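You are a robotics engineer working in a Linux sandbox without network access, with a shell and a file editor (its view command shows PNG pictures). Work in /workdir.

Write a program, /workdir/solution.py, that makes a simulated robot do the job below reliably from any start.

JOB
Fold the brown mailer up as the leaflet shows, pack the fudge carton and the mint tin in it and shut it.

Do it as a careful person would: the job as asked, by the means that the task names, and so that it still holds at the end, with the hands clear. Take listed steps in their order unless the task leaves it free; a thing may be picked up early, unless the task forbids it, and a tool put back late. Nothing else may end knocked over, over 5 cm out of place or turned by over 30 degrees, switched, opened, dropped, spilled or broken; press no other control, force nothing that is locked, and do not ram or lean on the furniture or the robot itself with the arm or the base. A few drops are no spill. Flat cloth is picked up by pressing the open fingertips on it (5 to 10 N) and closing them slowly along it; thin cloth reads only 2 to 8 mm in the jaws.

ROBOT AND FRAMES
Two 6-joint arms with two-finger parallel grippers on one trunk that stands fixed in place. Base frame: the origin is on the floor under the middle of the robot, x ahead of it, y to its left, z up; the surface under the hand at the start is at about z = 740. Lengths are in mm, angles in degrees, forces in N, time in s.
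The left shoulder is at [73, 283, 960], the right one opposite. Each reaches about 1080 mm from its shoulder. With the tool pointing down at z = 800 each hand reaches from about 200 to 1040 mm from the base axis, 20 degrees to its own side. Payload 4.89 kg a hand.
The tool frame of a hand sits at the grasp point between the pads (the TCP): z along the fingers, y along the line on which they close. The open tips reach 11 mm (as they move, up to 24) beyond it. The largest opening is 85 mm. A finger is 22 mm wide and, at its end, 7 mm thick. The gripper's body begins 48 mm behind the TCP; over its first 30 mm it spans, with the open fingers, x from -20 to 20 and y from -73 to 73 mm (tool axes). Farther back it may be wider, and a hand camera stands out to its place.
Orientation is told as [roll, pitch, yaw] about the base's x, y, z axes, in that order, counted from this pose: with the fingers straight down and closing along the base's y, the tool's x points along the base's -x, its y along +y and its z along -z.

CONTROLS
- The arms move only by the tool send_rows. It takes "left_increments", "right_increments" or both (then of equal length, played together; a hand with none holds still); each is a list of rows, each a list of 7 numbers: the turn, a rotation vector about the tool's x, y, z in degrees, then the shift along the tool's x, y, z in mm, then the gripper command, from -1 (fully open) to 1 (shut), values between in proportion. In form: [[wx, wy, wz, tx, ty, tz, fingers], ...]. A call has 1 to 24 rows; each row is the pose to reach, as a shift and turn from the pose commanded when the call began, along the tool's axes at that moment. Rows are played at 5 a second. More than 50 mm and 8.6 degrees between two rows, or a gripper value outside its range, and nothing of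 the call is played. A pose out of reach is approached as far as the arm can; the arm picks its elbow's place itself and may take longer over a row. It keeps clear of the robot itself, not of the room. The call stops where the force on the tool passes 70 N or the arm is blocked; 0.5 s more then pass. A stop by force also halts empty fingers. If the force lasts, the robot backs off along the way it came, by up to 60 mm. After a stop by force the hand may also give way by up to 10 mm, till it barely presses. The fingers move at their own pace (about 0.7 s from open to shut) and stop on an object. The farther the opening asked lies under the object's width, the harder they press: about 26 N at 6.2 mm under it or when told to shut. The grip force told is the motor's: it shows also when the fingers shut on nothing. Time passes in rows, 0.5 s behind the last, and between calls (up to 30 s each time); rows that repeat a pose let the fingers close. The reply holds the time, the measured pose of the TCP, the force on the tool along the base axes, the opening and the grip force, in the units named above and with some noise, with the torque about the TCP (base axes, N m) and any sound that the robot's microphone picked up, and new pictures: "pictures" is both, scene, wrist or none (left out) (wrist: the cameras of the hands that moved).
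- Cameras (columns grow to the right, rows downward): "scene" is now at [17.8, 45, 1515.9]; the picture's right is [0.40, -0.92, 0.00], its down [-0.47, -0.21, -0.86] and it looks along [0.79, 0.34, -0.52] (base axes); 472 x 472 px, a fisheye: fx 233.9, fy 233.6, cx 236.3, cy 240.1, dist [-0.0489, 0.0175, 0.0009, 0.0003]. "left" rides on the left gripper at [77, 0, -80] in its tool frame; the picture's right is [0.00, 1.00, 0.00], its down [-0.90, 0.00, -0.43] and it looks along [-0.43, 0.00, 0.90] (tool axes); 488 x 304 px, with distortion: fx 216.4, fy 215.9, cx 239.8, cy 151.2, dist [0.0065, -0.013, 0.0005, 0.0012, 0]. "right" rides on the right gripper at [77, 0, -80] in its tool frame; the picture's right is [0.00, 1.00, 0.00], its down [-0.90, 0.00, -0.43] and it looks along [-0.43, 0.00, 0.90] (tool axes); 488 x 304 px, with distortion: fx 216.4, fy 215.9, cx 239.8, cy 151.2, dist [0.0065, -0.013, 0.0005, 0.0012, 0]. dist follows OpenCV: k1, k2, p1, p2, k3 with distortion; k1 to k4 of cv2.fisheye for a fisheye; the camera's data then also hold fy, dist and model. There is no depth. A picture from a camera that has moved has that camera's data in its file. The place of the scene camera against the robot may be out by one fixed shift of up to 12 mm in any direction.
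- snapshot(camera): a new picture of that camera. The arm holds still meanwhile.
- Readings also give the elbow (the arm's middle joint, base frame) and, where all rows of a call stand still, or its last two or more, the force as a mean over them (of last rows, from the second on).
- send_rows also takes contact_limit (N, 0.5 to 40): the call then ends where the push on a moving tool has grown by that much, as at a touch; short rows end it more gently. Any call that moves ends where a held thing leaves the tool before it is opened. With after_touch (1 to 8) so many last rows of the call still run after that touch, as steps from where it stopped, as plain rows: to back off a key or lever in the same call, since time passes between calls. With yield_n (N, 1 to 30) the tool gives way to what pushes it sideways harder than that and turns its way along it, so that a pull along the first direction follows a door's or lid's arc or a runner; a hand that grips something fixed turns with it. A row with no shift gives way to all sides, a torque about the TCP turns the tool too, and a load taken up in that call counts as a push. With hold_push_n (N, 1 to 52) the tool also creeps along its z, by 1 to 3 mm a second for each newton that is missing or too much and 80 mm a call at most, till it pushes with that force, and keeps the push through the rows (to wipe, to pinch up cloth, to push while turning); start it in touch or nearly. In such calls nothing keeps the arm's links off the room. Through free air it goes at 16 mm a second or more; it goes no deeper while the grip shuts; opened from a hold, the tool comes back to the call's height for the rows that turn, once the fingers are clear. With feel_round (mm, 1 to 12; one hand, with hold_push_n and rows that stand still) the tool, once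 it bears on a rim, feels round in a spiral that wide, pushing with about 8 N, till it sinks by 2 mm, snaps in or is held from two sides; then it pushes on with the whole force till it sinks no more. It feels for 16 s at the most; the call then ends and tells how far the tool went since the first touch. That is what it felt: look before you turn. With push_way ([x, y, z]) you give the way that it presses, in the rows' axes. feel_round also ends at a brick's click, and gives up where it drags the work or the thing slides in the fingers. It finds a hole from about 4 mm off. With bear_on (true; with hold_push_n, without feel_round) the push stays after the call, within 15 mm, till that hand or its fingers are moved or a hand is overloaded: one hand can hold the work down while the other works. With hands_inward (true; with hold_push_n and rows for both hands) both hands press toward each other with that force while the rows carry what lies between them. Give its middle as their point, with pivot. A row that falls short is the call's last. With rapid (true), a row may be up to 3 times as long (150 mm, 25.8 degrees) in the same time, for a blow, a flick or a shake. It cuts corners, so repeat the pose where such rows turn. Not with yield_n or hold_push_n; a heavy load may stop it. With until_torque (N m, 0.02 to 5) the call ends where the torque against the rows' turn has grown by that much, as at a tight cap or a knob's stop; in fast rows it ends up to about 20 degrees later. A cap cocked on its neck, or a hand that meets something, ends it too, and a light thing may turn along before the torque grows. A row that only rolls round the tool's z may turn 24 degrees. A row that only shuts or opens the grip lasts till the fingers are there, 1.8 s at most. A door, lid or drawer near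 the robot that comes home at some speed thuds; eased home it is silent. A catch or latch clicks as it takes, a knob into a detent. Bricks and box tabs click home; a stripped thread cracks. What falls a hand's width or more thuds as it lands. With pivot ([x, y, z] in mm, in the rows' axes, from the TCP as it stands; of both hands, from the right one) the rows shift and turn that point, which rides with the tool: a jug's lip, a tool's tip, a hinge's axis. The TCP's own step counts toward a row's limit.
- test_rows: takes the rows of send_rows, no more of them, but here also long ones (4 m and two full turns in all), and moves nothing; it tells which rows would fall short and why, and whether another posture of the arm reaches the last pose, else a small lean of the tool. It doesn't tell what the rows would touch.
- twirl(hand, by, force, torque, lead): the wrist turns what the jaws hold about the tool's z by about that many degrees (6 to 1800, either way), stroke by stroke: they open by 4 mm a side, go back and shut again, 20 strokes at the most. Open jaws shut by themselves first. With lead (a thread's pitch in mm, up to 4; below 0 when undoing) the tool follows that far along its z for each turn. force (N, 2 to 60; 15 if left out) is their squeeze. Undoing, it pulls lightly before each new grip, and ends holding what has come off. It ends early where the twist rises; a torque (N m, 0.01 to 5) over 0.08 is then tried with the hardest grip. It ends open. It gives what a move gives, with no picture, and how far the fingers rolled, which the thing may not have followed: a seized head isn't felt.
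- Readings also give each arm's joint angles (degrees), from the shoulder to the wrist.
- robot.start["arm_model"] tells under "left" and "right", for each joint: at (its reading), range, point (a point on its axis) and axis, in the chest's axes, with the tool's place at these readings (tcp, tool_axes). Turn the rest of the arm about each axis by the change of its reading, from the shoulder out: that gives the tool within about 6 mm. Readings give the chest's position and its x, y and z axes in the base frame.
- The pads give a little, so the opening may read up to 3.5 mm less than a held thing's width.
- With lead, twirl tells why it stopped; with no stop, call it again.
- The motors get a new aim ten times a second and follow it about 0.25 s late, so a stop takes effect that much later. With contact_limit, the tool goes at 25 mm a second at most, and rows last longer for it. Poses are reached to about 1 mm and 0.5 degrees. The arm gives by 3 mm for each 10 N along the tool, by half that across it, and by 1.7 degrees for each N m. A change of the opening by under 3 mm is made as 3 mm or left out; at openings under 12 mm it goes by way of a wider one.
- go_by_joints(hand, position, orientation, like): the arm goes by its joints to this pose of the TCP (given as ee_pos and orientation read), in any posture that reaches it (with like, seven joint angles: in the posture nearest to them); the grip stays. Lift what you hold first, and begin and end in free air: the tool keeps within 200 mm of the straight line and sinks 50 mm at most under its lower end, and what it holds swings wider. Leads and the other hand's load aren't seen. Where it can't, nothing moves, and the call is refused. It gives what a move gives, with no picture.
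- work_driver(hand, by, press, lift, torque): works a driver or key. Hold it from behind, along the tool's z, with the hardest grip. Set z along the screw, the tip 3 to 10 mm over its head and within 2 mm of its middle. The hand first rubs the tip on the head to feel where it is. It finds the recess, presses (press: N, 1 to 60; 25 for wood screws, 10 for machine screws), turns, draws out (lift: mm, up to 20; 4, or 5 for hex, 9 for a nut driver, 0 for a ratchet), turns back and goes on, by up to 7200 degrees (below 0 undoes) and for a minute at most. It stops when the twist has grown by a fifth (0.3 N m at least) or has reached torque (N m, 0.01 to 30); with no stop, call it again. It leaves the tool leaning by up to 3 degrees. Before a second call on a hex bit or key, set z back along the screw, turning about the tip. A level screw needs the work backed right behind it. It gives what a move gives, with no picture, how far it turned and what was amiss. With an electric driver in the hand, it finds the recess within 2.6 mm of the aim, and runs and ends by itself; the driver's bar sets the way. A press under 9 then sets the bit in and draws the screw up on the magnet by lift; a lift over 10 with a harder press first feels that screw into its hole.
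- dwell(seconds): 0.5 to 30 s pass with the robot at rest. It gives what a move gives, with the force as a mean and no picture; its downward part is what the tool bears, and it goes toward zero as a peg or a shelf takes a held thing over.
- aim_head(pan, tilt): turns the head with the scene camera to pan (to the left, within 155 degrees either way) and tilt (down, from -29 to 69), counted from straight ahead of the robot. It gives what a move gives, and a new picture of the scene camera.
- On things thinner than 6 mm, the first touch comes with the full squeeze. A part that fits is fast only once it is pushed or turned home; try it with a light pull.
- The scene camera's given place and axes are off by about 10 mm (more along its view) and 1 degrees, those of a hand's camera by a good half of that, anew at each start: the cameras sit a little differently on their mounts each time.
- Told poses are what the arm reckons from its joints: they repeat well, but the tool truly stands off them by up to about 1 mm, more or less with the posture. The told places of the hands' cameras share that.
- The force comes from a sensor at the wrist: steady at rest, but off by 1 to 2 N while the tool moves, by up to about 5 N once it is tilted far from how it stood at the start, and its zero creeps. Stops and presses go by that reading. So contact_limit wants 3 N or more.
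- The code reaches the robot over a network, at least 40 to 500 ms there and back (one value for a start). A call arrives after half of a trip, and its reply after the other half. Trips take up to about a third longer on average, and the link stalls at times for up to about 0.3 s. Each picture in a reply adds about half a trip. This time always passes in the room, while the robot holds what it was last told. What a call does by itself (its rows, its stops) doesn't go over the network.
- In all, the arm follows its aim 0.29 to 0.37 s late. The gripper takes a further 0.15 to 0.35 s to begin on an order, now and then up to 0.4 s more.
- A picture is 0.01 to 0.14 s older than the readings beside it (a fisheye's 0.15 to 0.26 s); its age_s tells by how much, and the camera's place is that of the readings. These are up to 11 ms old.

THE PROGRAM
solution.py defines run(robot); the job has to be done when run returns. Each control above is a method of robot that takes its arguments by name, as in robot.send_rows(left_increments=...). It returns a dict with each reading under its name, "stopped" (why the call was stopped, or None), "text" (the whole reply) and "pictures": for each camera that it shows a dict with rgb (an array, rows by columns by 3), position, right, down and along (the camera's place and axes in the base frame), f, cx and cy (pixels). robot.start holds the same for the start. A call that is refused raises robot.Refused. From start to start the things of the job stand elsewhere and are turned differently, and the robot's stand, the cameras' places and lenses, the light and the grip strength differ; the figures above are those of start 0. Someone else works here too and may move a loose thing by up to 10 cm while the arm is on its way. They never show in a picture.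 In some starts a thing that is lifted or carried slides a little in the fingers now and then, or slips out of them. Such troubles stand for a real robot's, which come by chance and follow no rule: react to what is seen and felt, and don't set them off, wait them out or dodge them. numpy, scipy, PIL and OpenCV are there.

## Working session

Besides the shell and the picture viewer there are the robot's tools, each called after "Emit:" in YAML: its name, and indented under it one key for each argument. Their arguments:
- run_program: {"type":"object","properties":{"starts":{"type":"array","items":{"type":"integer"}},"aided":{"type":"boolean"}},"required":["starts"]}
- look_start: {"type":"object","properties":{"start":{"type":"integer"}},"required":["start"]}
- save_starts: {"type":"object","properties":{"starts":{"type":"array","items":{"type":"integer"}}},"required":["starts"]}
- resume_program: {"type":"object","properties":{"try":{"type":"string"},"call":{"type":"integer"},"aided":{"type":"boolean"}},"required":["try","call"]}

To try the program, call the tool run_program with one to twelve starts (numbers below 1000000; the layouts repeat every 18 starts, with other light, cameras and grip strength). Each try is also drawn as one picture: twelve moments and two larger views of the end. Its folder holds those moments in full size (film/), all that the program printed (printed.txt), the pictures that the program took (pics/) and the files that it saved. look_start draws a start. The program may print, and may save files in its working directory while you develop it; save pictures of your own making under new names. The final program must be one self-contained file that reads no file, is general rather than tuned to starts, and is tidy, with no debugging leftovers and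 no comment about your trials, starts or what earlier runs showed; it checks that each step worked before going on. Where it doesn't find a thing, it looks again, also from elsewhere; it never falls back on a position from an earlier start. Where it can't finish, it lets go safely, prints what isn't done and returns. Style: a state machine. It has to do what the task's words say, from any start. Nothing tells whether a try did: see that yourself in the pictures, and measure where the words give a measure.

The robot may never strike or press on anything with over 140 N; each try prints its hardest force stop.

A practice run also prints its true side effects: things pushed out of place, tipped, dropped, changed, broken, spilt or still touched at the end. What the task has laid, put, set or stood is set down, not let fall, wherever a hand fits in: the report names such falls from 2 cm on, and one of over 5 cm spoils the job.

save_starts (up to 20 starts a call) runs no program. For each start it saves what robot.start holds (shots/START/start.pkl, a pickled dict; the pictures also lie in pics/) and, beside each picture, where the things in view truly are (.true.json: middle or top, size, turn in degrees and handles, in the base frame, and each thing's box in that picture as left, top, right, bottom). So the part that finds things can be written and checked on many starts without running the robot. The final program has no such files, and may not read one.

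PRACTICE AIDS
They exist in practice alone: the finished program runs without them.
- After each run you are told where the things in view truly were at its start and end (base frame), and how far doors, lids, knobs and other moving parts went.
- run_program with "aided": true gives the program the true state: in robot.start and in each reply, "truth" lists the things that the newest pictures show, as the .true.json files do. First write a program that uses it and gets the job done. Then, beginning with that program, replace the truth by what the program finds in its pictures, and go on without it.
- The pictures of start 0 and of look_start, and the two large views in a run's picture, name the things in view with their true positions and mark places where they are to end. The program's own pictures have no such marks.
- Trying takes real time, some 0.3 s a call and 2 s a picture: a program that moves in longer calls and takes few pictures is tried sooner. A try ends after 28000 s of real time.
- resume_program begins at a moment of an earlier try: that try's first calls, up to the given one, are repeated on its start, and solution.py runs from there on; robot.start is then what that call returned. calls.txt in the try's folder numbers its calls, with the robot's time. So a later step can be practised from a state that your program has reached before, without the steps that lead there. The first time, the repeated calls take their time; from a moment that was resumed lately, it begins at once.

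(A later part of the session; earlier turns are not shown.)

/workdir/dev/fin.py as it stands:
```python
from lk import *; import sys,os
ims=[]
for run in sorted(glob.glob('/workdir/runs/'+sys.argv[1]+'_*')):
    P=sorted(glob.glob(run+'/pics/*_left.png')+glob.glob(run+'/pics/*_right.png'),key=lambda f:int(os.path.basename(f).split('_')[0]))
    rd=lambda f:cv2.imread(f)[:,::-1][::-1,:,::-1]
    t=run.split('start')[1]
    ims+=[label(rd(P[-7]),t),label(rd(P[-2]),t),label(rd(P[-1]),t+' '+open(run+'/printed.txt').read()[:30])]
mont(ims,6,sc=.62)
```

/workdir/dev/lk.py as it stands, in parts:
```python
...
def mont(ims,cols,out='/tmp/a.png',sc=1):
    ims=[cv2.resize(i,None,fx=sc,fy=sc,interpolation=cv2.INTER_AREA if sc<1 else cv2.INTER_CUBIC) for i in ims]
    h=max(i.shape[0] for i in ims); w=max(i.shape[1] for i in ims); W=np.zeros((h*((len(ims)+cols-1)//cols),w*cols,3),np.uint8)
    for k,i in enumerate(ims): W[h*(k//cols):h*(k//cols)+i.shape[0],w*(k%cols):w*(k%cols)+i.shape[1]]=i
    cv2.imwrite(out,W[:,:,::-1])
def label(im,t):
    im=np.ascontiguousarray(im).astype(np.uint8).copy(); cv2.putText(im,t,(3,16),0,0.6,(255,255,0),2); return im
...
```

View /tmp/a.png

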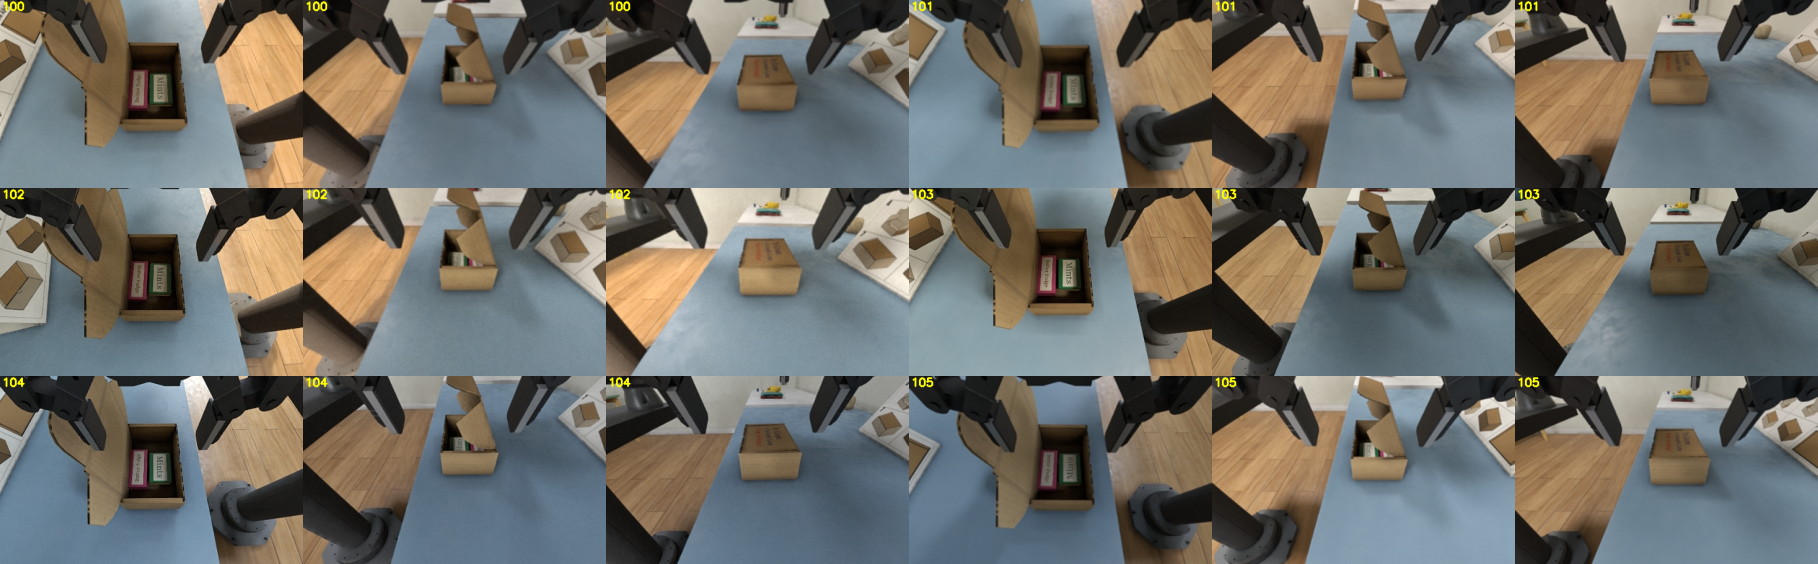

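Emit:
run_program:
  starts: [106,107,108,109,110,111,112,113,114,115,116,117]

```text
start 106: the program ran to its end; ended at 841 s after 332 calls; force stops 0; side effects: none; picture: runs/057_start106/film.png
truly, at the start (base frame, mm): brown mailer middle [734.0, 10.0, 741.0], turned -54.0 degrees; fudge carton middle [1009.0, 293.0, 749.0], turned 40.0 degrees; brown mailer inside top [737.0, 13.0, 743.0], turned -54.0 degrees; mint tin middle [951.0, -318.0, 749.0], turned -25.0 degrees
truly, at the end (base frame, mm): brown mailer middle [720.0, -2.0, 741.0], turned -89.0 degrees; fudge carton middle [752.0, 1.0, 752.0], turned -89.0 degrees; brown mailer inside top [724.0, -1.0, 743.0], turned -89.0 degrees; mint tin middle [701.0, -1.0, 752.0], turned -90.0 degrees
truly, parts that move: brown mailer right outer wall turns from 90 (shut) to 0 (open) degrees: -0 at the start, -0 to 90.5 on the way, 89.5 at the end; brown mailer right front ear turns from 90 (shut) to 0 (open) degrees: -0 at the start, -0 to 157.6 on the way, 89.5 at the end; brown mailer right wall top turns from 90 (shut) to 0 (open) degrees: 0 at the start, 0 to 97.5 on the way, 87.8 at the end; brown mailer front wall turns from 90 (shut) to 0 (open) degrees: 0 at the start, 0 to 123.6 on the way, 89.3 at the end; brown mailer right back ear turns from 90 (shut) to 0 (open) degrees: 0 at the start, -13.4 to 167.9 on the way, 89.5 at the end; brown mailer back wall turns from 90 (shut) to 0 (open) degrees: -0 at the start, -0 to 142.6 on the way, 91 at the end; brown mailer right inner wall turns from 90 (shut) to 0 (open) degrees: 0 at the start, 0 to 100.3 on the way, 91.5 at the end; brown mailer left outer wall turns from 90 (shut) to 0 (open) degrees: -0 at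 the start, -0 to 90.6 on the way, 89.5 at the end

start 107: the program ran to its end; ended at 807 s after 333 calls; force stops 0; side effects: none; picture: runs/057_start107/film.png
truly, at the start (base frame, mm): brown mailer middle [686.0, 136.0, 741.0], turned 124.0 degrees; fudge carton middle [690.0, 504.0, 749.0], turned 47.0 degrees; brown mailer inside top [683.0, 134.0, 743.0], turned 124.0 degrees; mint tin middle [832.0, -175.0, 749.0], turned 118.0 degrees; brown mailer right inner wall middle [585.0, 289.0, 741.0], turned to 0.0 degrees (shut 90.0, open 0.0); brown mailer right wall top middle [603.0, 262.0, 741.0], turned to 0.0 degrees (shut 90.0, open 0.0); brown mailer right outer wall middle [621.0, 234.0, 741.0], turned to -0.0 degrees (shut 90.0, open 0.0); brown mailer right back ear middle [558.0, 181.0, 741.0], turned to 0.0 degrees (shut 90.0, open 0.0); brown mailer right lid wing middle [494.0, 126.0, 741.0], turned to 0.0 degrees (shut 90.0, open 0.0); brown mailer right front ear middle [694.0, 272.0, 741.0], turned to -0.0 degrees (shut 90.0, open 0.0); brown mailer back wall middle [617.0, 90.0, 741.0], turned to -0.0 degrees (shut 90.0, open 0.0); brown mailer lid middle [549.0, 45.0, 741.0], turned to -0.0 degrees (shut 90.0, open 0.0); brown mailer front wall middle [756.0, 182.0, 741.0], turned to 0.0 degrees (shut 90.0, open 0.0); brown mailer tuck flap middle [484.0, 1.0, 741.0], turned to -0.0 degrees (shut 90.0, open 0.0)
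truly, at the end (base frame, mm): brown mailer middle [623.0, -2.0, 741.0], turned -90.0 degrees; brown mailer inside top [627.0, -2.0, 743.0], turned -90.0 degrees; mint tin middle [605.0, 1.0, 752.0], turned 90.0 degrees
truly, parts that move: brown mailer right inner wall turns from 90 (shut) to 0 (open) degrees: 0 at the start, 0 to 117.9 on the way, 91.4 at the end; brown mailer right wall top turns from 90 (shut) to 0 (open) degrees: 0 at the start, 0 to 91 on the way, 87.9 at the end; brown mailer right outer wall turns from 90 (shut) to 0 (open) degrees: -0 at the start, -0 to 90.6 on the way, 89.5 at the end; brown mailer right back ear turns from 90 (shut) to 0 (open) degrees: 0 at the start, -14.2 to 164.2 on the way, 89.5 at the end; brown mailer right lid wing turns from 90 (shut) to 0 (open) degrees: 0 at the start, 0 to 160.3 on the way, 91.9 at the end; brown mailer right front ear turns from 90 (shut) to 0 (open) degrees: -0 at the start, -0 to 159 on the way, 89.5 at the end; brown mailer back wall turns from 90 (shut) to 0 (open) degrees: -0 at the start, -0 to 143 on the way, 91.1 at the end; brown mailer lid turns from 90 (shut) to 0 (open) degrees: -0 at the start, -18.7 to 91.5 on the way, 91.5 at the end

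start 108: the program ran to its end; ended at 805 s after 309 calls; force stops 0; side effects: none; picture: runs/057_start108/film.png
truly, at the start (base frame, mm): brown mailer middle [685.0, 101.0, 741.0], turned 168.0 degrees; fudge carton middle [743.0, 352.0, 749.0], turned 175.0 degrees; brown mailer inside top [684.0, 97.0, 743.0], turned 168.0 degrees; mint tin middle [812.0, -246.0, 749.0], turned 172.0 degrees; brown mailer right front ear middle [596.0, 204.0, 741.0], turned to -0.0 degrees (shut 90.0, open 0.0); brown mailer right inner wall middle [506.0, 140.0, 741.0], turned to -0.0 degrees (shut 90.0, open 0.0); brown mailer right wall top middle [538.0, 133.0, 741.0], turned to -0.0 degrees (shut 90.0, open 0.0); brown mailer right outer wall middle [570.0, 126.0, 741.0], turned to -0.0 degrees (shut 90.0, open 0.0); brown mailer front wall middle [703.0, 182.0, 741.0], turned to 0.0 degrees (shut 90.0, open 0.0); brown mailer right back ear middle [561.0, 44.0, 741.0], turned to 0.0 degrees (shut 90.0, open 0.0); brown mailer left front ear middle [809.0, 158.0, 741.0], turned to -0.0 degrees (shut 90.0, open 0.0); brown mailer back wall middle [667.0, 19.0, 741.0], turned to -0.0 degrees (shut 90.0, open 0.0); brown mailer left outer wall middle [800.0, 75.0, 741.0], turned to -0.0 degrees (shut 90.0, open 0.0)
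truly, at the end (base frame, mm): brown mailer middle [626.0, -1.0, 741.0], turned -89.0 degrees; brown mailer inside top [630.0, -1.0, 743.0], turned -89.0 degrees; mint tin middle [608.0, 0.0, 752.0], turned 91.0 degrees
truly, parts that move: brown mailer right front ear turns from 90 (shut) to 0 (open) degrees: -0 at the start, -0 to 154.7 on the way, 89.5 at the end; brown mailer right inner wall turns from 90 (shut) to 0 (open) degrees: -0 at the start, -0 to 114.1 on the way, 91.1 at the end; brown mailer right wall top turns from 90 (shut) to 0 (open) degrees: -0 at the start, -0 to 91.1 on the way, 88.2 at the end; brown mailer right outer wall turns from 90 (shut) to 0 (open) degrees: -0 at the start, -0 to 90.5 on the way, 89.5 at the end; brown mailer front wall turns from 90 (shut) to 0 (open) degrees: 0 at the start, 0 to 124.1 on the way, 89.2 at the end; brown mailer right back ear turns from 90 (shut) to 0 (open) degrees: 0 at the start, -14.7 to 165.5 on the way, 89.5 at the end; brown mailer left front ear turns from 90 (shut) to 0 (open) degrees: -0 at the start, -0 to 156.7 on the way, 89.5 at the end; brown mailer back wall turns from 90 (shut) to 0 (open) degrees: -0 at the start, -0 to 143.2 on the way, 91.2 at the end

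start 109: the program ran to its end; ended at 920 s after 344 calls; force stops 0; side effects: none; picture: runs/057_start109/film.png
truly, at the start (base frame, mm): brown mailer middle [737.0, 100.0, 741.0], turned 29.0 degrees; fudge carton middle [878.0, 389.0, 749.0], turned 101.0 degrees; brown mailer inside top [735.0, 104.0, 743.0], turned 29.0 degrees; mint tin middle [937.0, -173.0, 749.0], turned -156.0 degrees; brown mailer left front ear middle [682.0, -24.0, 741.0], turned to -0.0 degrees (shut 90.0, open 0.0); brown mailer tuck flap middle [618.0, 313.0, 741.0], turned to -0.0 degrees (shut 90.0, open 0.0); brown mailer left inner wall middle [577.0, 11.0, 741.0], turned to 0.0 degrees (shut 90.0, open 0.0); brown mailer left wall top middle [605.0, 27.0, 741.0], turned to -0.0 degrees (shut 90.0, open 0.0); brown mailer left outer wall middle [634.0, 43.0, 741.0], turned to -0.0 degrees (shut 90.0, open 0.0); brown mailer left lid wing middle [570.0, 198.0, 741.0], turned to 0.0 degrees (shut 90.0, open 0.0); brown mailer lid middle [656.0, 245.0, 741.0], turned to -0.0 degrees (shut 90.0, open 0.0); brown mailer front wall middle [777.0, 28.0, 741.0], turned to 0.0 degrees (shut 90.0, open 0.0); brown mailer right lid wing middle [742.0, 293.0, 741.0], turned to 0.0 degrees (shut 90.0, open 0.0); brown mailer left back ear middle [602.0, 119.0, 741.0], turned to 0.0 degrees (shut 90.0, open 0.0); brown mailer back wall middle [696.0, 174.0, 741.0], turned to -0.0 degrees (shut 90.0, open 0.0); brown mailer right front ear middle [872.0, 82.0, 741.0], turned to -0.0 degrees (shut 90.0, open 0.0)
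truly, at the end (base frame, mm): brown mailer middle [671.0, -1.0, 741.0], turned -90.0 degrees; brown mailer inside top [675.0, -1.0, 743.0], turned -90.0 degrees; mint tin middle [654.0, 0.0, 752.0], turned 90.0 degrees
truly, parts that move: brown mailer left front ear turns from 90 (shut) to 0 (open) degrees: -0 at the start, -0 to 158 on the way, 89.5 at the end; brown mailer tuck flap turns from 90 (shut) to 0 (open) degrees: -0 at the start, -0.7 to 109.9 on the way, 88.3 at the end; brown mailer left inner wall turns from 90 (shut) to 0 (open) degrees: 0 at the start, 0 to 119.6 on the way, 92.4 at the end; brown mailer left wall top turns from 90 (shut) to 0 (open) degrees: -0 at the start, -0 to 89.8 on the way, 86.9 at the end; brown mailer left outer wall turns from 90 (shut) to 0 (open) degrees: -0 at the start, -0 to 90.6 on the way, 89.5 at the end; brown mailer left lid wing turns from 90 (shut) to 0 (open) degrees: 0 at the start, -0.2 to 159.9 on the way, 92.9 at the end; brown mailer lid turns from 90 (shut) to 0 (open) degrees: -0 at the start, -18.2 to 91.3 on the way, 91.3 at the end; brown mailer front wall turns from 90 (shut) to 0 (open) degrees: 0 at the start, 0 to 124 on the way, 89.1 at the end

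start 110: the program ran to its end; ended at 882 s after 314 calls; force stops 0; side effects: none; picture: runs/057_start110/film.png
truly, at the start (base frame, mm): brown mailer middle [709.0, -18.0, 741.0], turned 43.0 degrees; fudge carton middle [732.0, 358.0, 749.0], turned 117.0 degrees; brown mailer inside top [706.0, -15.0, 743.0], turned 43.0 degrees; mint tin middle [936.0, -340.0, 749.0], turned 154.0 degrees; brown mailer right lid wing middle [670.0, 171.0, 741.0], turned to 0.0 degrees (shut 90.0, open 0.0); brown mailer tuck flap middle [545.0, 161.0, 741.0], turned to -0.0 degrees (shut 90.0, open 0.0); brown mailer lid middle [597.0, 104.0, 741.0], turned to -0.0 degrees (shut 90.0, open 0.0); brown mailer right back ear middle [734.0, 116.0, 741.0], turned to 0.0 degrees (shut 90.0, open 0.0); brown mailer back wall middle [653.0, 43.0, 741.0], turned to -0.0 degrees (shut 90.0, open 0.0); brown mailer left lid wing middle [524.0, 37.0, 741.0], turned to 0.0 degrees (shut 90.0, open 0.0); brown mailer right wall top middle [820.0, 84.0, 741.0], turned to 0.0 degrees (shut 90.0, open 0.0); brown mailer right inner wall middle [844.0, 105.0, 741.0], turned to 0.0 degrees (shut 90.0, open 0.0); brown mailer right outer wall middle [796.0, 61.0, 741.0], turned to -0.0 degrees (shut 90.0, open 0.0); brown mailer left back ear middle [574.0, -31.0, 741.0], turned to 0.0 degrees (shut 90.0, open 0.0)
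truly, at the end (base frame, mm): brown mailer middle [686.0, -1.0, 741.0], turned -90.0 degrees; brown mailer inside top [690.0, -1.0, 743.0], turned -90.0 degrees; mint tin middle [669.0, -2.0, 752.0], turned 89.0 degrees
truly, parts that move: brown mailer right lid wing turns from 90 (shut) to 0 (open) degrees: 0 at the start, -0.1 to 163.3 on the way, 95.9 at the end; brown mailer tuck flap turns from 90 (shut) to 0 (open) degrees: -0 at the start, -1 to 108.4 on the way, 88.1 at the end; brown mailer lid turns from 90 (shut) to 0 (open) degrees: -0 at the start, -18 to 91.4 on the way, 91.4 at the end; brown mailer right back ear turns from 90 (shut) to 0 (open) degrees: 0 at the start, -14.4 to 165.8 on the way, 89.5 at the end; brown mailer back wall turns from 90 (shut) to 0 (open) degrees: -0 at the start, -0 to 143 on the way, 91.1 at the end; brown mailer left lid wing turns from 90 (shut) to 0 (open) degrees: 0 at the start, -0.1 to 163 on the way, 95.2 at the end; brown mailer right wall top turns from 90 (shut) to 0 (open) degrees: 0 at the start, 0 to 95.5 on the way, 89.5 at the end; brown mailer right inner wall turns from 90 (shut) to 0 (open) degrees: 0 at the start, 0 to 100.2 on the way, 89.8 at the end

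start 111: the program ran to its end; ended at 799 s after 320 calls; force stops 0; side effects: none; picture: runs/057_start111/film.png
truly, at the start (base frame, mm): brown mailer middle [766.0, 2.0, 741.0], turned 157.0 degrees; fudge carton middle [734.0, 288.0, 749.0], turned 120.0 degrees; brown mailer inside top [765.0, -2.0, 743.0], turned 157.0 degrees; mint tin middle [759.0, -382.0, 749.0], turned 108.0 degrees; brown mailer tuck flap middle [672.0, -223.0, 741.0], turned to -0.0 degrees (shut 90.0, open 0.0); brown mailer lid middle [702.0, -151.0, 741.0], turned to -0.0 degrees (shut 90.0, open 0.0); brown mailer right lid wing middle [611.0, -113.0, 741.0], turned to 0.0 degrees (shut 90.0, open 0.0); brown mailer left lid wing middle [793.0, -189.0, 741.0], turned to 0.0 degrees (shut 90.0, open 0.0); brown mailer right front ear middle [698.0, 120.0, 741.0], turned to -0.0 degrees (shut 90.0, open 0.0); brown mailer back wall middle [734.0, -75.0, 741.0], turned to -0.0 degrees (shut 90.0, open 0.0); brown mailer right inner wall middle [597.0, 73.0, 741.0], turned to 0.0 degrees (shut 90.0, open 0.0); brown mailer right back ear middle [634.0, -32.0, 741.0], turned to 0.0 degrees (shut 90.0, open 0.0); brown mailer right wall top middle [627.0, 60.0, 741.0], turned to 0.0 degrees (shut 90.0, open 0.0); brown mailer left back ear middle [835.0, -116.0, 741.0], turned to 0.0 degrees (shut 90.0, open 0.0); brown mailer right outer wall middle [657.0, 48.0, 741.0], turned to -0.0 degrees (shut 90.0, open 0.0); brown mailer front wall middle [798.0, 79.0, 741.0], turned to 0.0 degrees (shut 90.0, open 0.0)
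truly, at the end (base frame, mm): brown mailer middle [670.0, -1.0, 741.0], turned -89.0 degrees; mint tin middle [649.0, 0.0, 752.0], turned 91.0 degrees
truly, parts that move: brown mailer tuck flap turns from 90 (shut) to 0 (open) degrees: -0 at the start, -1 to 109.9 on the way, 88.2 at the end; brown mailer lid turns from 90 (shut) to 0 (open) degrees: -0 at the start, -18.6 to 91.3 on the way, 91.3 at the end; brown mailer right lid wing turns from 90 (shut) to 0 (open) degrees: 0 at the start, 0 to 162.5 on the way, 95.2 at the end; brown mailer left lid wing turns from 90 (shut) to 0 (open) degrees: 0 at the start, -0.1 to 160.5 on the way, 93.8 at the end; brown mailer right front ear turns from 90 (shut) to 0 (open) degrees: -0 at the start, -0 to 157.7 on the way, 89.5 at the end; brown mailer back wall turns from 90 (shut) to 0 (open) degrees: -0 at the start, -0 to 143.5 on the way, 91.2 at the end; brown mailer right inner wall turns from 90 (shut) to 0 (open) degrees: 0 at the start, 0 to 118 on the way, 92.4 at the end; brown mailer right back ear turns from 90 (shut) to 0 (open) degrees: 0 at the start, -16.1 to 166.7 on the way, 89.5 at the end

start 112: the program ran to its end; ended at 844 s after 347 calls; force stops 0; side effects: none; picture: runs/057_start112/film.png
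truly, at the start (base frame, mm): brown mailer middle [806.0, 20.0, 741.0], turned 52.0 degrees; fudge carton middle [762.0, 347.0, 749.0], turned -157.0 degrees; brown mailer inside top [803.0, 22.0, 743.0], turned 52.0 degrees; mint tin middle [759.0, -233.0, 749.0], turned 148.0 degrees; brown mailer tuck flap middle [614.0, 168.0, 741.0], turned to -0.0 degrees (shut 90.0, open 0.0); brown mailer left inner wall middle [694.0, -125.0, 741.0], turned to 0.0 degrees (shut 90.0, open 0.0); brown mailer left wall top middle [714.0, -100.0, 741.0], turned to 0.0 degrees (shut 90.0, open 0.0); brown mailer lid middle [675.0, 121.0, 741.0], turned to -0.0 degrees (shut 90.0, open 0.0); brown mailer left outer wall middle [734.0, -74.0, 741.0], turned to -0.0 degrees (shut 90.0, open 0.0); brown mailer left front ear middle [805.0, -117.0, 741.0], turned to -0.0 degrees (shut 90.0, open 0.0); brown mailer left lid wing middle [615.0, 43.0, 741.0], turned to 0.0 degrees (shut 90.0, open 0.0); brown mailer right lid wing middle [735.0, 199.0, 741.0], turned to 0.0 degrees (shut 90.0, open 0.0); brown mailer left back ear middle [675.0, -16.0, 741.0], turned to 0.0 degrees (shut 90.0, open 0.0); brown mailer back wall middle [740.0, 71.0, 741.0], turned to -0.0 degrees (shut 90.0, open 0.0); brown mailer right back ear middle [808.0, 156.0, 741.0], turned to 0.0 degrees (shut 90.0, open 0.0)
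truly, at the end (base frame, mm): brown mailer middle [728.0, -1.0, 741.0], turned -90.0 degrees; mint tin middle [711.0, 2.0, 752.0], turned 90.0 degrees
truly, parts that move: brown mailer tuck flap turns from 90 (shut) to 0 (open) degrees: -0 at the start, -0.8 to 112.6 on the way, 88.1 at the end; brown mailer left inner wall turns from 90 (shut) to 0 (open) degrees: 0 at the start, 0 to 120.1 on the way, 92.3 at the end; brown mailer left wall top turns from 90 (shut) to 0 (open) degrees: 0 at the start, 0 to 89.9 on the way, 87 at the end; brown mailer lid turns from 90 (shut) to 0 (open) degrees: -0 at the start, -18.8 to 91.4 on the way, 91.4 at the end; brown mailer left outer wall turns from 90 (shut) to 0 (open) degrees: -0 at the start, -0 to 90.7 on the way, 89.5 at the end; brown mailer left front ear turns from 90 (shut) to 0 (open) degrees: -0 at the start, -0 to 156.8 on the way, 89.5 at the end; brown mailer left lid wing turns from 90 (shut) to 0 (open) degrees: 0 at the start, 0 to 163.5 on the way, 95.6 at the end; brown mailer right lid wing turns from 90 (shut) to 0 (open) degrees: 0 at the start, -0.3 to 164 on the way, 95.9 at the end

start 113: the program ran to its end; ended at 906 s after 319 calls; force stops 0; side effects: none; picture: runs/057_start113/film.png
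truly, at the start (base frame, mm): brown mailer middle [763.0, 45.0, 741.0], turned -23.0 degrees; fudge carton middle [707.0, 426.0, 749.0], turned 66.0 degrees; brown mailer inside top [765.0, 49.0, 743.0], turned -23.0 degrees; mint tin middle [909.0, -217.0, 749.0], turned -103.0 degrees; brown mailer left lid wing middle [737.0, 236.0, 741.0], turned to 0.0 degrees (shut 90.0, open 0.0); brown mailer left back ear middle [695.0, 163.0, 741.0], turned to 0.0 degrees (shut 90.0, open 0.0); brown mailer tuck flap middle [858.0, 270.0, 741.0], turned to -0.0 degrees (shut 90.0, open 0.0); brown mailer lid middle [828.0, 198.0, 741.0], turned to -0.0 degrees (shut 90.0, open 0.0); brown mailer left inner wall middle [595.0, 116.0, 741.0], turned to 0.0 degrees (shut 90.0, open 0.0); brown mailer left wall top middle [624.0, 104.0, 741.0], turned to 0.0 degrees (shut 90.0, open 0.0); brown mailer left outer wall middle [655.0, 91.0, 741.0], turned to -0.0 degrees (shut 90.0, open 0.0); brown mailer back wall middle [796.0, 122.0, 741.0], turned to -0.0 degrees (shut 90.0, open 0.0); brown mailer right lid wing middle [919.0, 160.0, 741.0], turned to 0.0 degrees (shut 90.0, open 0.0); brown mailer left front ear middle [631.0, 11.0, 741.0], turned to -0.0 degrees (shut 90.0, open 0.0); brown mailer right back ear middle [895.0, 79.0, 741.0], turned to 0.0 degrees (shut 90.0, open 0.0); brown mailer front wall middle [731.0, -32.0, 741.0], turned to 0.0 degrees (shut 90.0, open 0.0)
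truly, at the end (base frame, mm): brown mailer middle [624.0, -1.0, 741.0], turned -89.0 degrees; brown mailer inside top [628.0, -1.0, 743.0], turned -89.0 degrees; mint tin middle [609.0, -1.0, 752.0], turned 91.0 degrees
truly, parts that move: brown mailer left lid wing turns from 90 (shut) to 0 (open) degrees: 0 at the start, 0 to 163.9 on the way, 94.5 at the end; brown mailer left back ear turns from 90 (shut) to 0 (open) degrees: 0 at the start, -14.1 to 162.8 on the way, 89.5 at the end; brown mailer tuck flap turns from 90 (shut) to 0 (open) degrees: -0 at the start, -0.9 to 111 on the way, 88.3 at the end; brown mailer lid turns from 90 (shut) to 0 (open) degrees: -0 at the start, -18 to 91.3 on the way, 91.3 at the end; brown mailer left inner wall turns from 90 (shut) to 0 (open) degrees: 0 at the start, 0 to 110.6 on the way, 91.3 at the end; brown mailer left wall top turns from 90 (shut) to 0 (open) degrees: 0 at the start, 0 to 90.7 on the way, 88 at the end; brown mailer left outer wall turns from 90 (shut) to 0 (open) degrees: -0 at the start, -0 to 90.6 on the way, 89.5 at the end; brown mailer back wall turns from 90 (shut) to 0 (open) degrees: -0 at the start, -0 to 142.9 on the way, 91.2 at the end

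start 114: the program ran to its end; ended at 822 s after 306 calls; force stops 0; side effects: none; picture: runs/057_start114/film.png
truly, at the start (base frame, mm): brown mailer middle [716.0, 71.0, 741.0], turned 32.0 degrees; fudge carton middle [909.0, 358.0, 749.0], turned 30.0 degrees; brown mailer inside top [714.0, 74.0, 743.0], turned 32.0 degrees; mint tin middle [778.0, -299.0, 749.0], turned -63.0 degrees; brown mailer left inner wall middle [560.0, -25.0, 741.0], turned to -0.0 degrees (shut 90.0, open 0.0); brown mailer left wall top middle [587.0, -8.0, 741.0], turned to -0.0 degrees (shut 90.0, open 0.0); brown mailer left front ear middle [666.0, -56.0, 741.0], turned to -0.0 degrees (shut 90.0, open 0.0); brown mailer left outer wall middle [615.0, 9.0, 741.0], turned to -0.0 degrees (shut 90.0, open 0.0); brown mailer left back ear middle [580.0, 84.0, 741.0], turned to 0.0 degrees (shut 90.0, open 0.0); brown mailer front wall middle [759.0, 0.0, 741.0], turned to 0.0 degrees (shut 90.0, open 0.0); brown mailer left lid wing middle [545.0, 160.0, 741.0], turned to 0.0 degrees (shut 90.0, open 0.0); brown mailer back wall middle [672.0, 142.0, 741.0], turned to -0.0 degrees (shut 90.0, open 0.0)
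truly, at the end (base frame, mm): brown mailer middle [675.0, -1.0, 741.0], turned -89.0 degrees; fudge carton middle [706.0, 1.0, 752.0], turned -90.0 degrees; brown mailer inside top [679.0, -1.0, 743.0], turned -89.0 degrees; mint tin middle [659.0, -1.0, 752.0], turned -90.0 degrees
truly, parts that move: brown mailer left inner wall turns from 90 (shut) to 0 (open) degrees: -0 at the start, -0 to 120.3 on the way, 93 at the end; brown mailer left wall top turns from 90 (shut) to 0 (open) degrees: -0 at the start, -0 to 89.2 on the way, 86.3 at the end; brown mailer left front ear turns from 90 (shut) to 0 (open) degrees: -0 at the start, -0 to 158 on the way, 89.5 at the end; brown mailer left outer wall turns from 90 (shut) to 0 (open) degrees: -0 at the start, -0 to 90.5 on the way, 89.5 at the end; brown mailer left back ear turns from 90 (shut) to 0 (open) degrees: 0 at the start, -14.1 to 163.8 on the way, 89.5 at the end; brown mailer front wall turns from 90 (shut) to 0 (open) degrees: 0 at the start, 0 to 122.9 on the way, 89.2 at the end; brown mailer left lid wing turns from 90 (shut) to 0 (open) degrees: 0 at the start, 0 to 162.8 on the way, 95.3 at the end; brown mailer back wall turns from 90 (shut) to 0 (open) degrees: -0 at the start, -0 to 142.9 on the way, 91.2 at the end

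start 115: the program ran to its end; ended at 951 s after 357 calls; force stops 0; side effects: none; picture: runs/057_start115/film.png
truly, at the start (base frame, mm): brown mailer middle [623.0, -34.0, 741.0], turned -99.0 degrees; fudge carton middle [812.0, 267.0, 749.0], turned -116.0 degrees; brown mailer inside top [627.0, -34.0, 743.0], turned -99.0 degrees; mint tin middle [747.0, -263.0, 749.0], turned 22.0 degrees; brown mailer right inner wall middle [594.0, -214.0, 741.0], turned to 0.0 degrees (shut 90.0, open 0.0); brown mailer left inner wall middle [652.0, 147.0, 741.0], turned to 0.0 degrees (shut 90.0, open 0.0); brown mailer right wall top middle [599.0, -183.0, 741.0], turned to 0.0 degrees (shut 90.0, open 0.0); brown mailer left wall top middle [647.0, 115.0, 741.0], turned to 0.0 degrees (shut 90.0, open 0.0); brown mailer right outer wall middle [604.0, -150.0, 741.0], turned to -0.0 degrees (shut 90.0, open 0.0); brown mailer right front ear middle [525.0, -128.0, 741.0], turned to -0.0 degrees (shut 90.0, open 0.0); brown mailer left outer wall middle [642.0, 83.0, 741.0], turned to -0.0 degrees (shut 90.0, open 0.0); brown mailer left front ear middle [559.0, 87.0, 741.0], turned to -0.0 degrees (shut 90.0, open 0.0); brown mailer right back ear middle [687.0, -154.0, 741.0], turned to 0.0 degrees (shut 90.0, open 0.0); brown mailer left back ear middle [721.0, 61.0, 741.0], turned to 0.0 degrees (shut 90.0, open 0.0); brown mailer front wall middle [541.0, -20.0, 741.0], turned to 0.0 degrees (shut 90.0, open 0.0); brown mailer right lid wing middle [771.0, -157.0, 741.0], turned to 0.0 degrees (shut 90.0, open 0.0)
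truly, at the end (base frame, mm): brown mailer middle [621.0, 0.0, 741.0], turned -90.0 degrees; fudge carton middle [652.0, 1.0, 752.0], turned 89.0 degrees; brown mailer inside top [625.0, 0.0, 743.0], turned -90.0 degrees; mint tin middle [602.0, 0.0, 752.0], turned -90.0 degrees
truly, parts that move: brown mailer right inner wall turns from 90 (shut) to 0 (open) degrees: 0 at the start, 0 to 116.3 on the way, 88.6 at the end; brown mailer left inner wall turns from 90 (shut) to 0 (open) degrees: 0 at the start, 0 to 103 on the way, 89 at the end; brown mailer right wall top turns from 90 (shut) to 0 (open) degrees: 0 at the start, 0 to 93.5 on the way, 90.7 at the end; brown mailer left wall top turns from 90 (shut) to 0 (open) degrees: 0 at the start, 0 to 97 on the way, 90.3 at the end; brown mailer right outer wall turns from 90 (shut) to 0 (open) degrees: -0 at the start, -0 to 91.4 on the way, 89.5 at the end; brown mailer right front ear turns from 90 (shut) to 0 (open) degrees: -0 at the start, -0 to 157.2 on the way, 89.5 at the end; brown mailer left outer wall turns from 90 (shut) to 0 (open) degrees: -0 at the start, -0 to 91 on the way, 89.5 at the end; brown mailer left front ear turns from 90 (shut) to 0 (open) degrees: -0 at the start, -0 to 158 on the way, 89.5 at the end

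start 116: the program ran to its end; ended at 821 s after 331 calls; force stops 0; side effects: none; picture: runs/057_start116/film.png
truly, at the start (base frame, mm): brown mailer middle [590.0, 9.0, 741.0], turned -101.0 degrees; fudge carton middle [641.0, 257.0, 749.0], turned -39.0 degrees; brown mailer inside top [594.0, 8.0, 743.0], turned -101.0 degrees; mint tin middle [562.0, -346.0, 749.0], turned -134.0 degrees; brown mailer right inner wall middle [556.0, -171.0, 741.0], turned to 0.0 degrees (shut 90.0, open 0.0); brown mailer right wall top middle [562.0, -140.0, 741.0], turned to 0.0 degrees (shut 90.0, open 0.0); brown mailer right back ear middle [651.0, -113.0, 741.0], turned to 0.0 degrees (shut 90.0, open 0.0); brown mailer right outer wall middle [569.0, -107.0, 741.0], turned to -0.0 degrees (shut 90.0, open 0.0); brown mailer right lid wing middle [735.0, -119.0, 741.0], turned to 0.0 degrees (shut 90.0, open 0.0); brown mailer left inner wall middle [624.0, 188.0, 741.0], turned to 0.0 degrees (shut 90.0, open 0.0); brown mailer left wall top middle [618.0, 157.0, 741.0], turned to 0.0 degrees (shut 90.0, open 0.0); brown mailer left front ear middle [530.0, 131.0, 741.0], turned to -0.0 degrees (shut 90.0, open 0.0); brown mailer left outer wall middle [612.0, 124.0, 741.0], turned to -0.0 degrees (shut 90.0, open 0.0); brown mailer right front ear middle [490.0, -83.0, 741.0], turned to -0.0 degrees (shut 90.0, open 0.0); brown mailer back wall middle [673.0, -7.0, 741.0], turned to -0.0 degrees (shut 90.0, open 0.0); brown mailer left back ear middle [691.0, 100.0, 741.0], turned to 0.0 degrees (shut 90.0, open 0.0)
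truly, at the end (base frame, mm): brown mailer middle [614.0, 0.0, 741.0], turned -90.0 degrees; fudge carton middle [646.0, 2.0, 752.0], turned -90.0 degrees; brown mailer inside top [618.0, 0.0, 743.0], turned -90.0 degrees; mint tin middle [597.0, 1.0, 752.0], turned -90.0 degrees
truly, parts that move: brown mailer right inner wall turns from 90 (shut) to 0 (open) degrees: 0 at the start, 0 to 110 on the way, 90.6 at the end; brown mailer right wall top turns from 90 (shut) to 0 (open) degrees: 0 at the start, 0 to 91.5 on the way, 88.7 at the end; brown mailer right back ear turns from 90 (shut) to 0 (open) degrees: 0 at the start, -16.2 to 165.9 on the way, 89.5 at the end; brown mailer right outer wall turns from 90 (shut) to 0 (open) degrees: -0 at the start, -0 to 90.5 on the way, 89.5 at the end; brown mailer right lid wing turns from 90 (shut) to 0 (open) degrees: 0 at the start, -0.2 to 162.5 on the way, 95.2 at the end; brown mailer left inner wall turns from 90 (shut) to 0 (open) degrees: 0 at the start, 0 to 102.7 on the way, 88.7 at the end; brown mailer left wall top turns from 90 (shut) to 0 (open) degrees: 0 at the start, 0 to 92.7 on the way, 90.6 at the end; brown mailer left front ear turns from 90 (shut) to 0 (open) degrees: -0 at the start, -0 to 158.4 on the way, 89.5 at the end

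start 117: the program ran to its end; ended at 835 s after 318 calls; force stops 0; side effects: none; picture: runs/057_start117/film.png
truly, at the start (base frame, mm): brown mailer middle [673.0, -46.0, 741.0], turned 109.0 degrees; fudge carton middle [621.0, 363.0, 749.0], turned 117.0 degrees; brown mailer inside top [669.0, -47.0, 743.0], turned 109.0 degrees; mint tin middle [639.0, -426.0, 749.0], turned -175.0 degrees; brown mailer left inner wall middle [732.0, -219.0, 741.0], turned to 0.0 degrees (shut 90.0, open 0.0); brown mailer right inner wall middle [614.0, 127.0, 741.0], turned to 0.0 degrees (shut 90.0, open 0.0); brown mailer left wall top middle [721.0, -189.0, 741.0], turned to 0.0 degrees (shut 90.0, open 0.0); brown mailer left back ear middle [630.0, -175.0, 741.0], turned to 0.0 degrees (shut 90.0, open 0.0); brown mailer left outer wall middle [711.0, -158.0, 741.0], turned to -0.0 degrees (shut 90.0, open 0.0); brown mailer right wall top middle [624.0, 97.0, 741.0], turned to 0.0 degrees (shut 90.0, open 0.0); brown mailer left lid wing middle [547.0, -193.0, 741.0], turned to 0.0 degrees (shut 90.0, open 0.0); brown mailer right front ear middle [715.0, 83.0, 741.0], turned to -0.0 degrees (shut 90.0, open 0.0); brown mailer right outer wall middle [635.0, 66.0, 741.0], turned to -0.0 degrees (shut 90.0, open 0.0); brown mailer left front ear middle [785.0, -122.0, 741.0], turned to -0.0 degrees (shut 90.0, open 0.0); brown mailer back wall middle [593.0, -73.0, 741.0], turned to -0.0 degrees (shut 90.0, open 0.0); brown mailer right back ear middle [560.0, 30.0, 741.0], turned to 0.0 degrees (shut 90.0, open 0.0)
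truly, at the end (base frame, mm): brown mailer middle [608.0, 0.0, 741.0], turned -90.0 degrees; brown mailer inside top [612.0, 0.0, 743.0], turned -90.0 degrees; mint tin middle [592.0, 1.0, 752.0], turned 90.0 degrees
truly, parts that move: brown mailer left inner wall turns from 90 (shut) to 0 (open) degrees: 0 at the start, 0 to 101.5 on the way, 87.9 at the end; brown mailer right inner wall turns from 90 (shut) to 0 (open) degrees: 0 at the start, 0 to 118 on the way, 92.7 at the end; brown mailer left wall top turns from 90 (shut) to 0 (open) degrees: 0 at the start, 0 to 94.9 on the way, 91.4 at the end; brown mailer left back ear turns from 90 (shut) to 0 (open) degrees: 0 at the start, -14.8 to 167 on the way, 89.5 at the end; brown mailer left outer wall turns from 90 (shut) to 0 (open) degrees: -0 at the start, -0 to 90.5 on the way, 89.5 at the end; brown mailer right wall top turns from 90 (shut) to 0 (open) degrees: 0 at the start, 0 to 89.6 on the way, 86.6 at the end; brown mailer left lid wing turns from 90 (shut) to 0 (open) degrees: 0 at the start, 0 to 159.2 on the way, 93 at the end; brown mailer right front ear turns from 90 (shut) to 0 (open) degrees: -0 at the start, -0 to 156.8 on the way, 89.5 at the end
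```

```bash
cd /workdir/dev; wc -c ../runs/057_*/printed.txt | tail -1; python3 fin.py 057; cmp ../solution.py ../runs/057_start117/solution.py && echo same; head -c 900 ../runs/057_start115/calls.txt
```

```text
0 total
same
1 2.5 s send_rows
2 3.8 s aim_head
3 8.2 s send_rows
4 8.6 s snapshot
5 12.8 s send_rows
6 13.1 s snapshot
7 15.6 s send_rows
8 16.0 s snapshot
9 18.5 s send_rows
10 18.8 s snapshot
11 21.6 s send_rows
12 21.9 s snapshot
13 27.2 s send_rows
14 31.2 s send_rows
15 31.5 s snapshot
16 35.7 s send_rows
17 36.0 s snapshot
18 38.7 s send_rows
19 39.0 s snapshot
20 41.8 s send_rows
21 42.1 s snapshot
22 44.9 s send_rows
23 45.2 s snapshot
24 50.3 s send_rows
25 55.2 s send_rows
26 55.5 s snapshot
27 58.8 s send_rows
28 59.1 s snapshot
29 60.7 s send_rows
30 62.7 s send_rows
31 64.9 s send_rows
32 68.1 s send_rows
33 69.6 s send_rows
34 71.9 s send_rows
35 73.9 s send_rows
36 76.0 s send_rows
37 76.3 s snapshot
38 79.1 s send_rows
39 82.7 s send_rows
40 83.0 s snapshot
41 85.0 s send_rows
42 85.3 s snapshot
43 86.9 s send_rows
44 88.9 s send_rows
45 91.1 s send_rows
46 93.9 s send_rows
47 95.5 s
```

View /tmp/a.png

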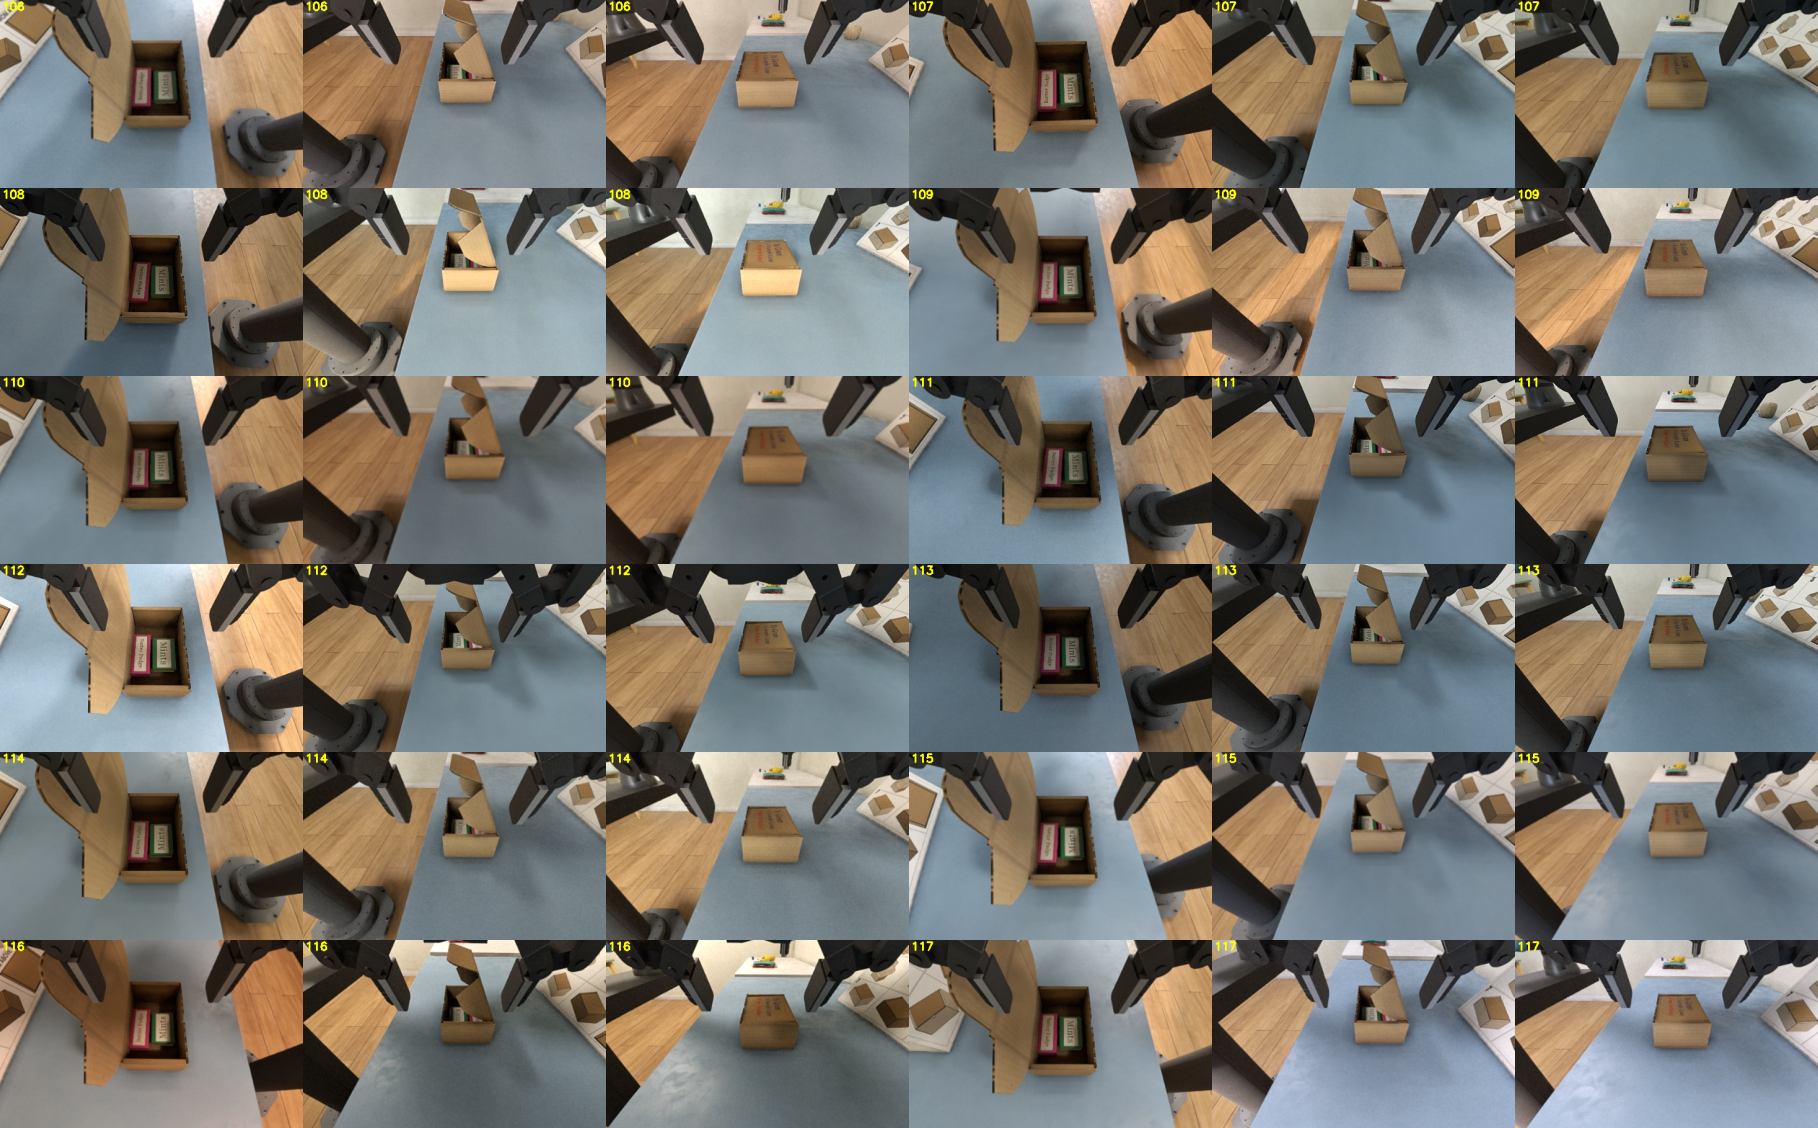

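```bash
cd /workdir/dev; cat > sig.py <<'E'
import glob,sys,re,json,os,numpy as np
for run in sorted(glob.glob('/workdir/runs/05[67]_*')):
    L=[l.split() for l in open(run+'/calls.txt')]
    t=[float(l[1]) for l in L]; k=[l[3] for l in L]
    dw=[(i,round(t[i]-t[i-1])) for i in range(1,len(L)) if k[i]=='dwell']
    snaps=lambda a,b:k[a:b].count('snapshot')
    idx=[0]+[i for i,_ in dw]+[len(L)]
    print(run[-3:],'heads',k.count('aim_head'),'dwells',''.join(str(d) for _,d in dw),'looks',[snaps(a,b) for a,b in zip(idx,idx[1:])],'moves',[k[a:b].count('send_rows') for a,b in zip(idx,idx[1:])][9:12], {' '.join(l[4:]) for l in L}-{''})
E
python3 sig.py; ls /workdir/dev/*.png /workdir/pics 2>/dev/null | head -20
```

```text
100 heads 1 dwells 5946666555546 looks [26, 0, 1, 2, 0, 2, 0, 2, 2, 17, 2, 1, 2, 1] moves [86, 20, 10] set()
101 heads 1 dwells 5946666555546 looks [21, 0, 1, 2, 0, 2, 0, 2, 2, 17, 2, 1, 2, 1] moves [87, 20, 10] set()
102 heads 1 dwells 5946666445546 looks [24, 0, 1, 2, 0, 2, 0, 2, 2, 17, 2, 1, 2, 1] moves [85, 20, 10] set()
103 heads 1 dwells 5846666555446 looks [21, 0, 1, 2, 0, 2, 0, 2, 2, 20, 2, 1, 2, 1] moves [93, 20, 10] set()
104 heads 1 dwells 5946666555546 looks [26, 0, 1, 2, 0, 2, 0, 2, 2, 17, 2, 1, 2, 1] moves [88, 20, 10] set()
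105 heads 1 dwells 5946666555546 looks [28, 0, 1, 2, 0, 2, 0, 2, 2, 17, 2, 1, 2, 1] moves [85, 20, 10] set()
106 heads 1 dwells 5946666555546 looks [20, 0, 1, 2, 0, 2, 0, 2, 2, 21, 2, 1, 2, 1] moves [102, 20, 10] set()
107 heads 1 dwells 4946666545546 looks [23, 0, 1, 2, 0, 2, 0, 2, 2, 20, 2, 1, 2, 1] moves [90, 20, 10] set()
108 heads 1 dwells 5946666555546 looks [19, 0, 1, 2, 0, 2, 0, 2, 2, 17, 2, 1, 2, 1] moves [86, 20, 10] set()
109 heads 1 dwells 5946666555546 looks [26, 0, 1, 2, 0, 2, 0, 2, 2, 17, 2, 1, 2, 1] moves [88, 20, 10] set()
110 heads 1 dwells 5946666555546 looks [18, 0, 1, 2, 0, 2, 0, 2, 2, 19, 2, 1, 2, 1] moves [94, 20, 10] set()
111 heads 1 dwells 5946666555546 looks [21, 0, 1, 2, 0, 2, 0, 2, 2, 17, 2, 1, 2, 1] moves [88, 20, 10] set()
112 heads 1 dwells 5946666555546 looks [26, 0, 1, 2, 0, 2, 0, 2, 2, 20, 2, 1, 2, 1] moves [90, 20, 10] set()
113 heads 1 dwells 5946666555546 looks [21, 0, 1, 2, 0, 2, 0, 2, 2, 17, 2, 1, 2, 1] moves [87, 20, 10] set()
114 heads 1 dwells 5946666555546 looks [18, 0, 1, 2, 0, 2, 0, 2, 2, 17, 2, 1, 2, 1] moves [88, 20, 10] set()
115 heads 1 dwells 5946666555546 looks [28, 0, 1, 2, 0, 2, 0, 2, 3, 21, 2, 1, 2, 1] moves [90, 20, 10] set()
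116 heads 1 dwells 5946666555546 looks [25, 0, 1, 2, 0, 2, 0, 2, 2, 17, 2, 1, 2, 1] moves [84, 20, 10] set()
117 heads 1 dwells 5946666555546 looks [22, 0, 1, 2, 0, 2, 0, 2, 2, 17, 2, 1, 2, 1] moves [85, 20, 10] set()
/workdir/pics:
```

```bash
cd /workdir/dev; cat > pk.py <<'E'
from lk import *; import sys,os
ims=[]
for s in sys.argv[1:]:
    run=glob.glob(f'/workdir/runs/05[67]_start{s}')[0]
    P=sorted(glob.glob(run+'/pics/*_left.png')+glob.glob(run+'/pics/*_right.png'),key=lambda f:int(os.path.basename(f).split('_')[0]))
    n={'103':20,'106':21,'107':20,'110':19,'112':20,'115':21}.get(s,17)
    Q=P[-6-n+3:-7]
    row=[label(cv2.imread(f)[:,:,::-1],s+' '+os.path.basename(f)[:5]) for f in Q]
    ims+=row+[np.zeros_like(row[0])]*(18-len(row))
mont(ims,9,sc=.43)
E
python3 pk.py 103 106 107 110 112 115
```

```text
(no output)
```

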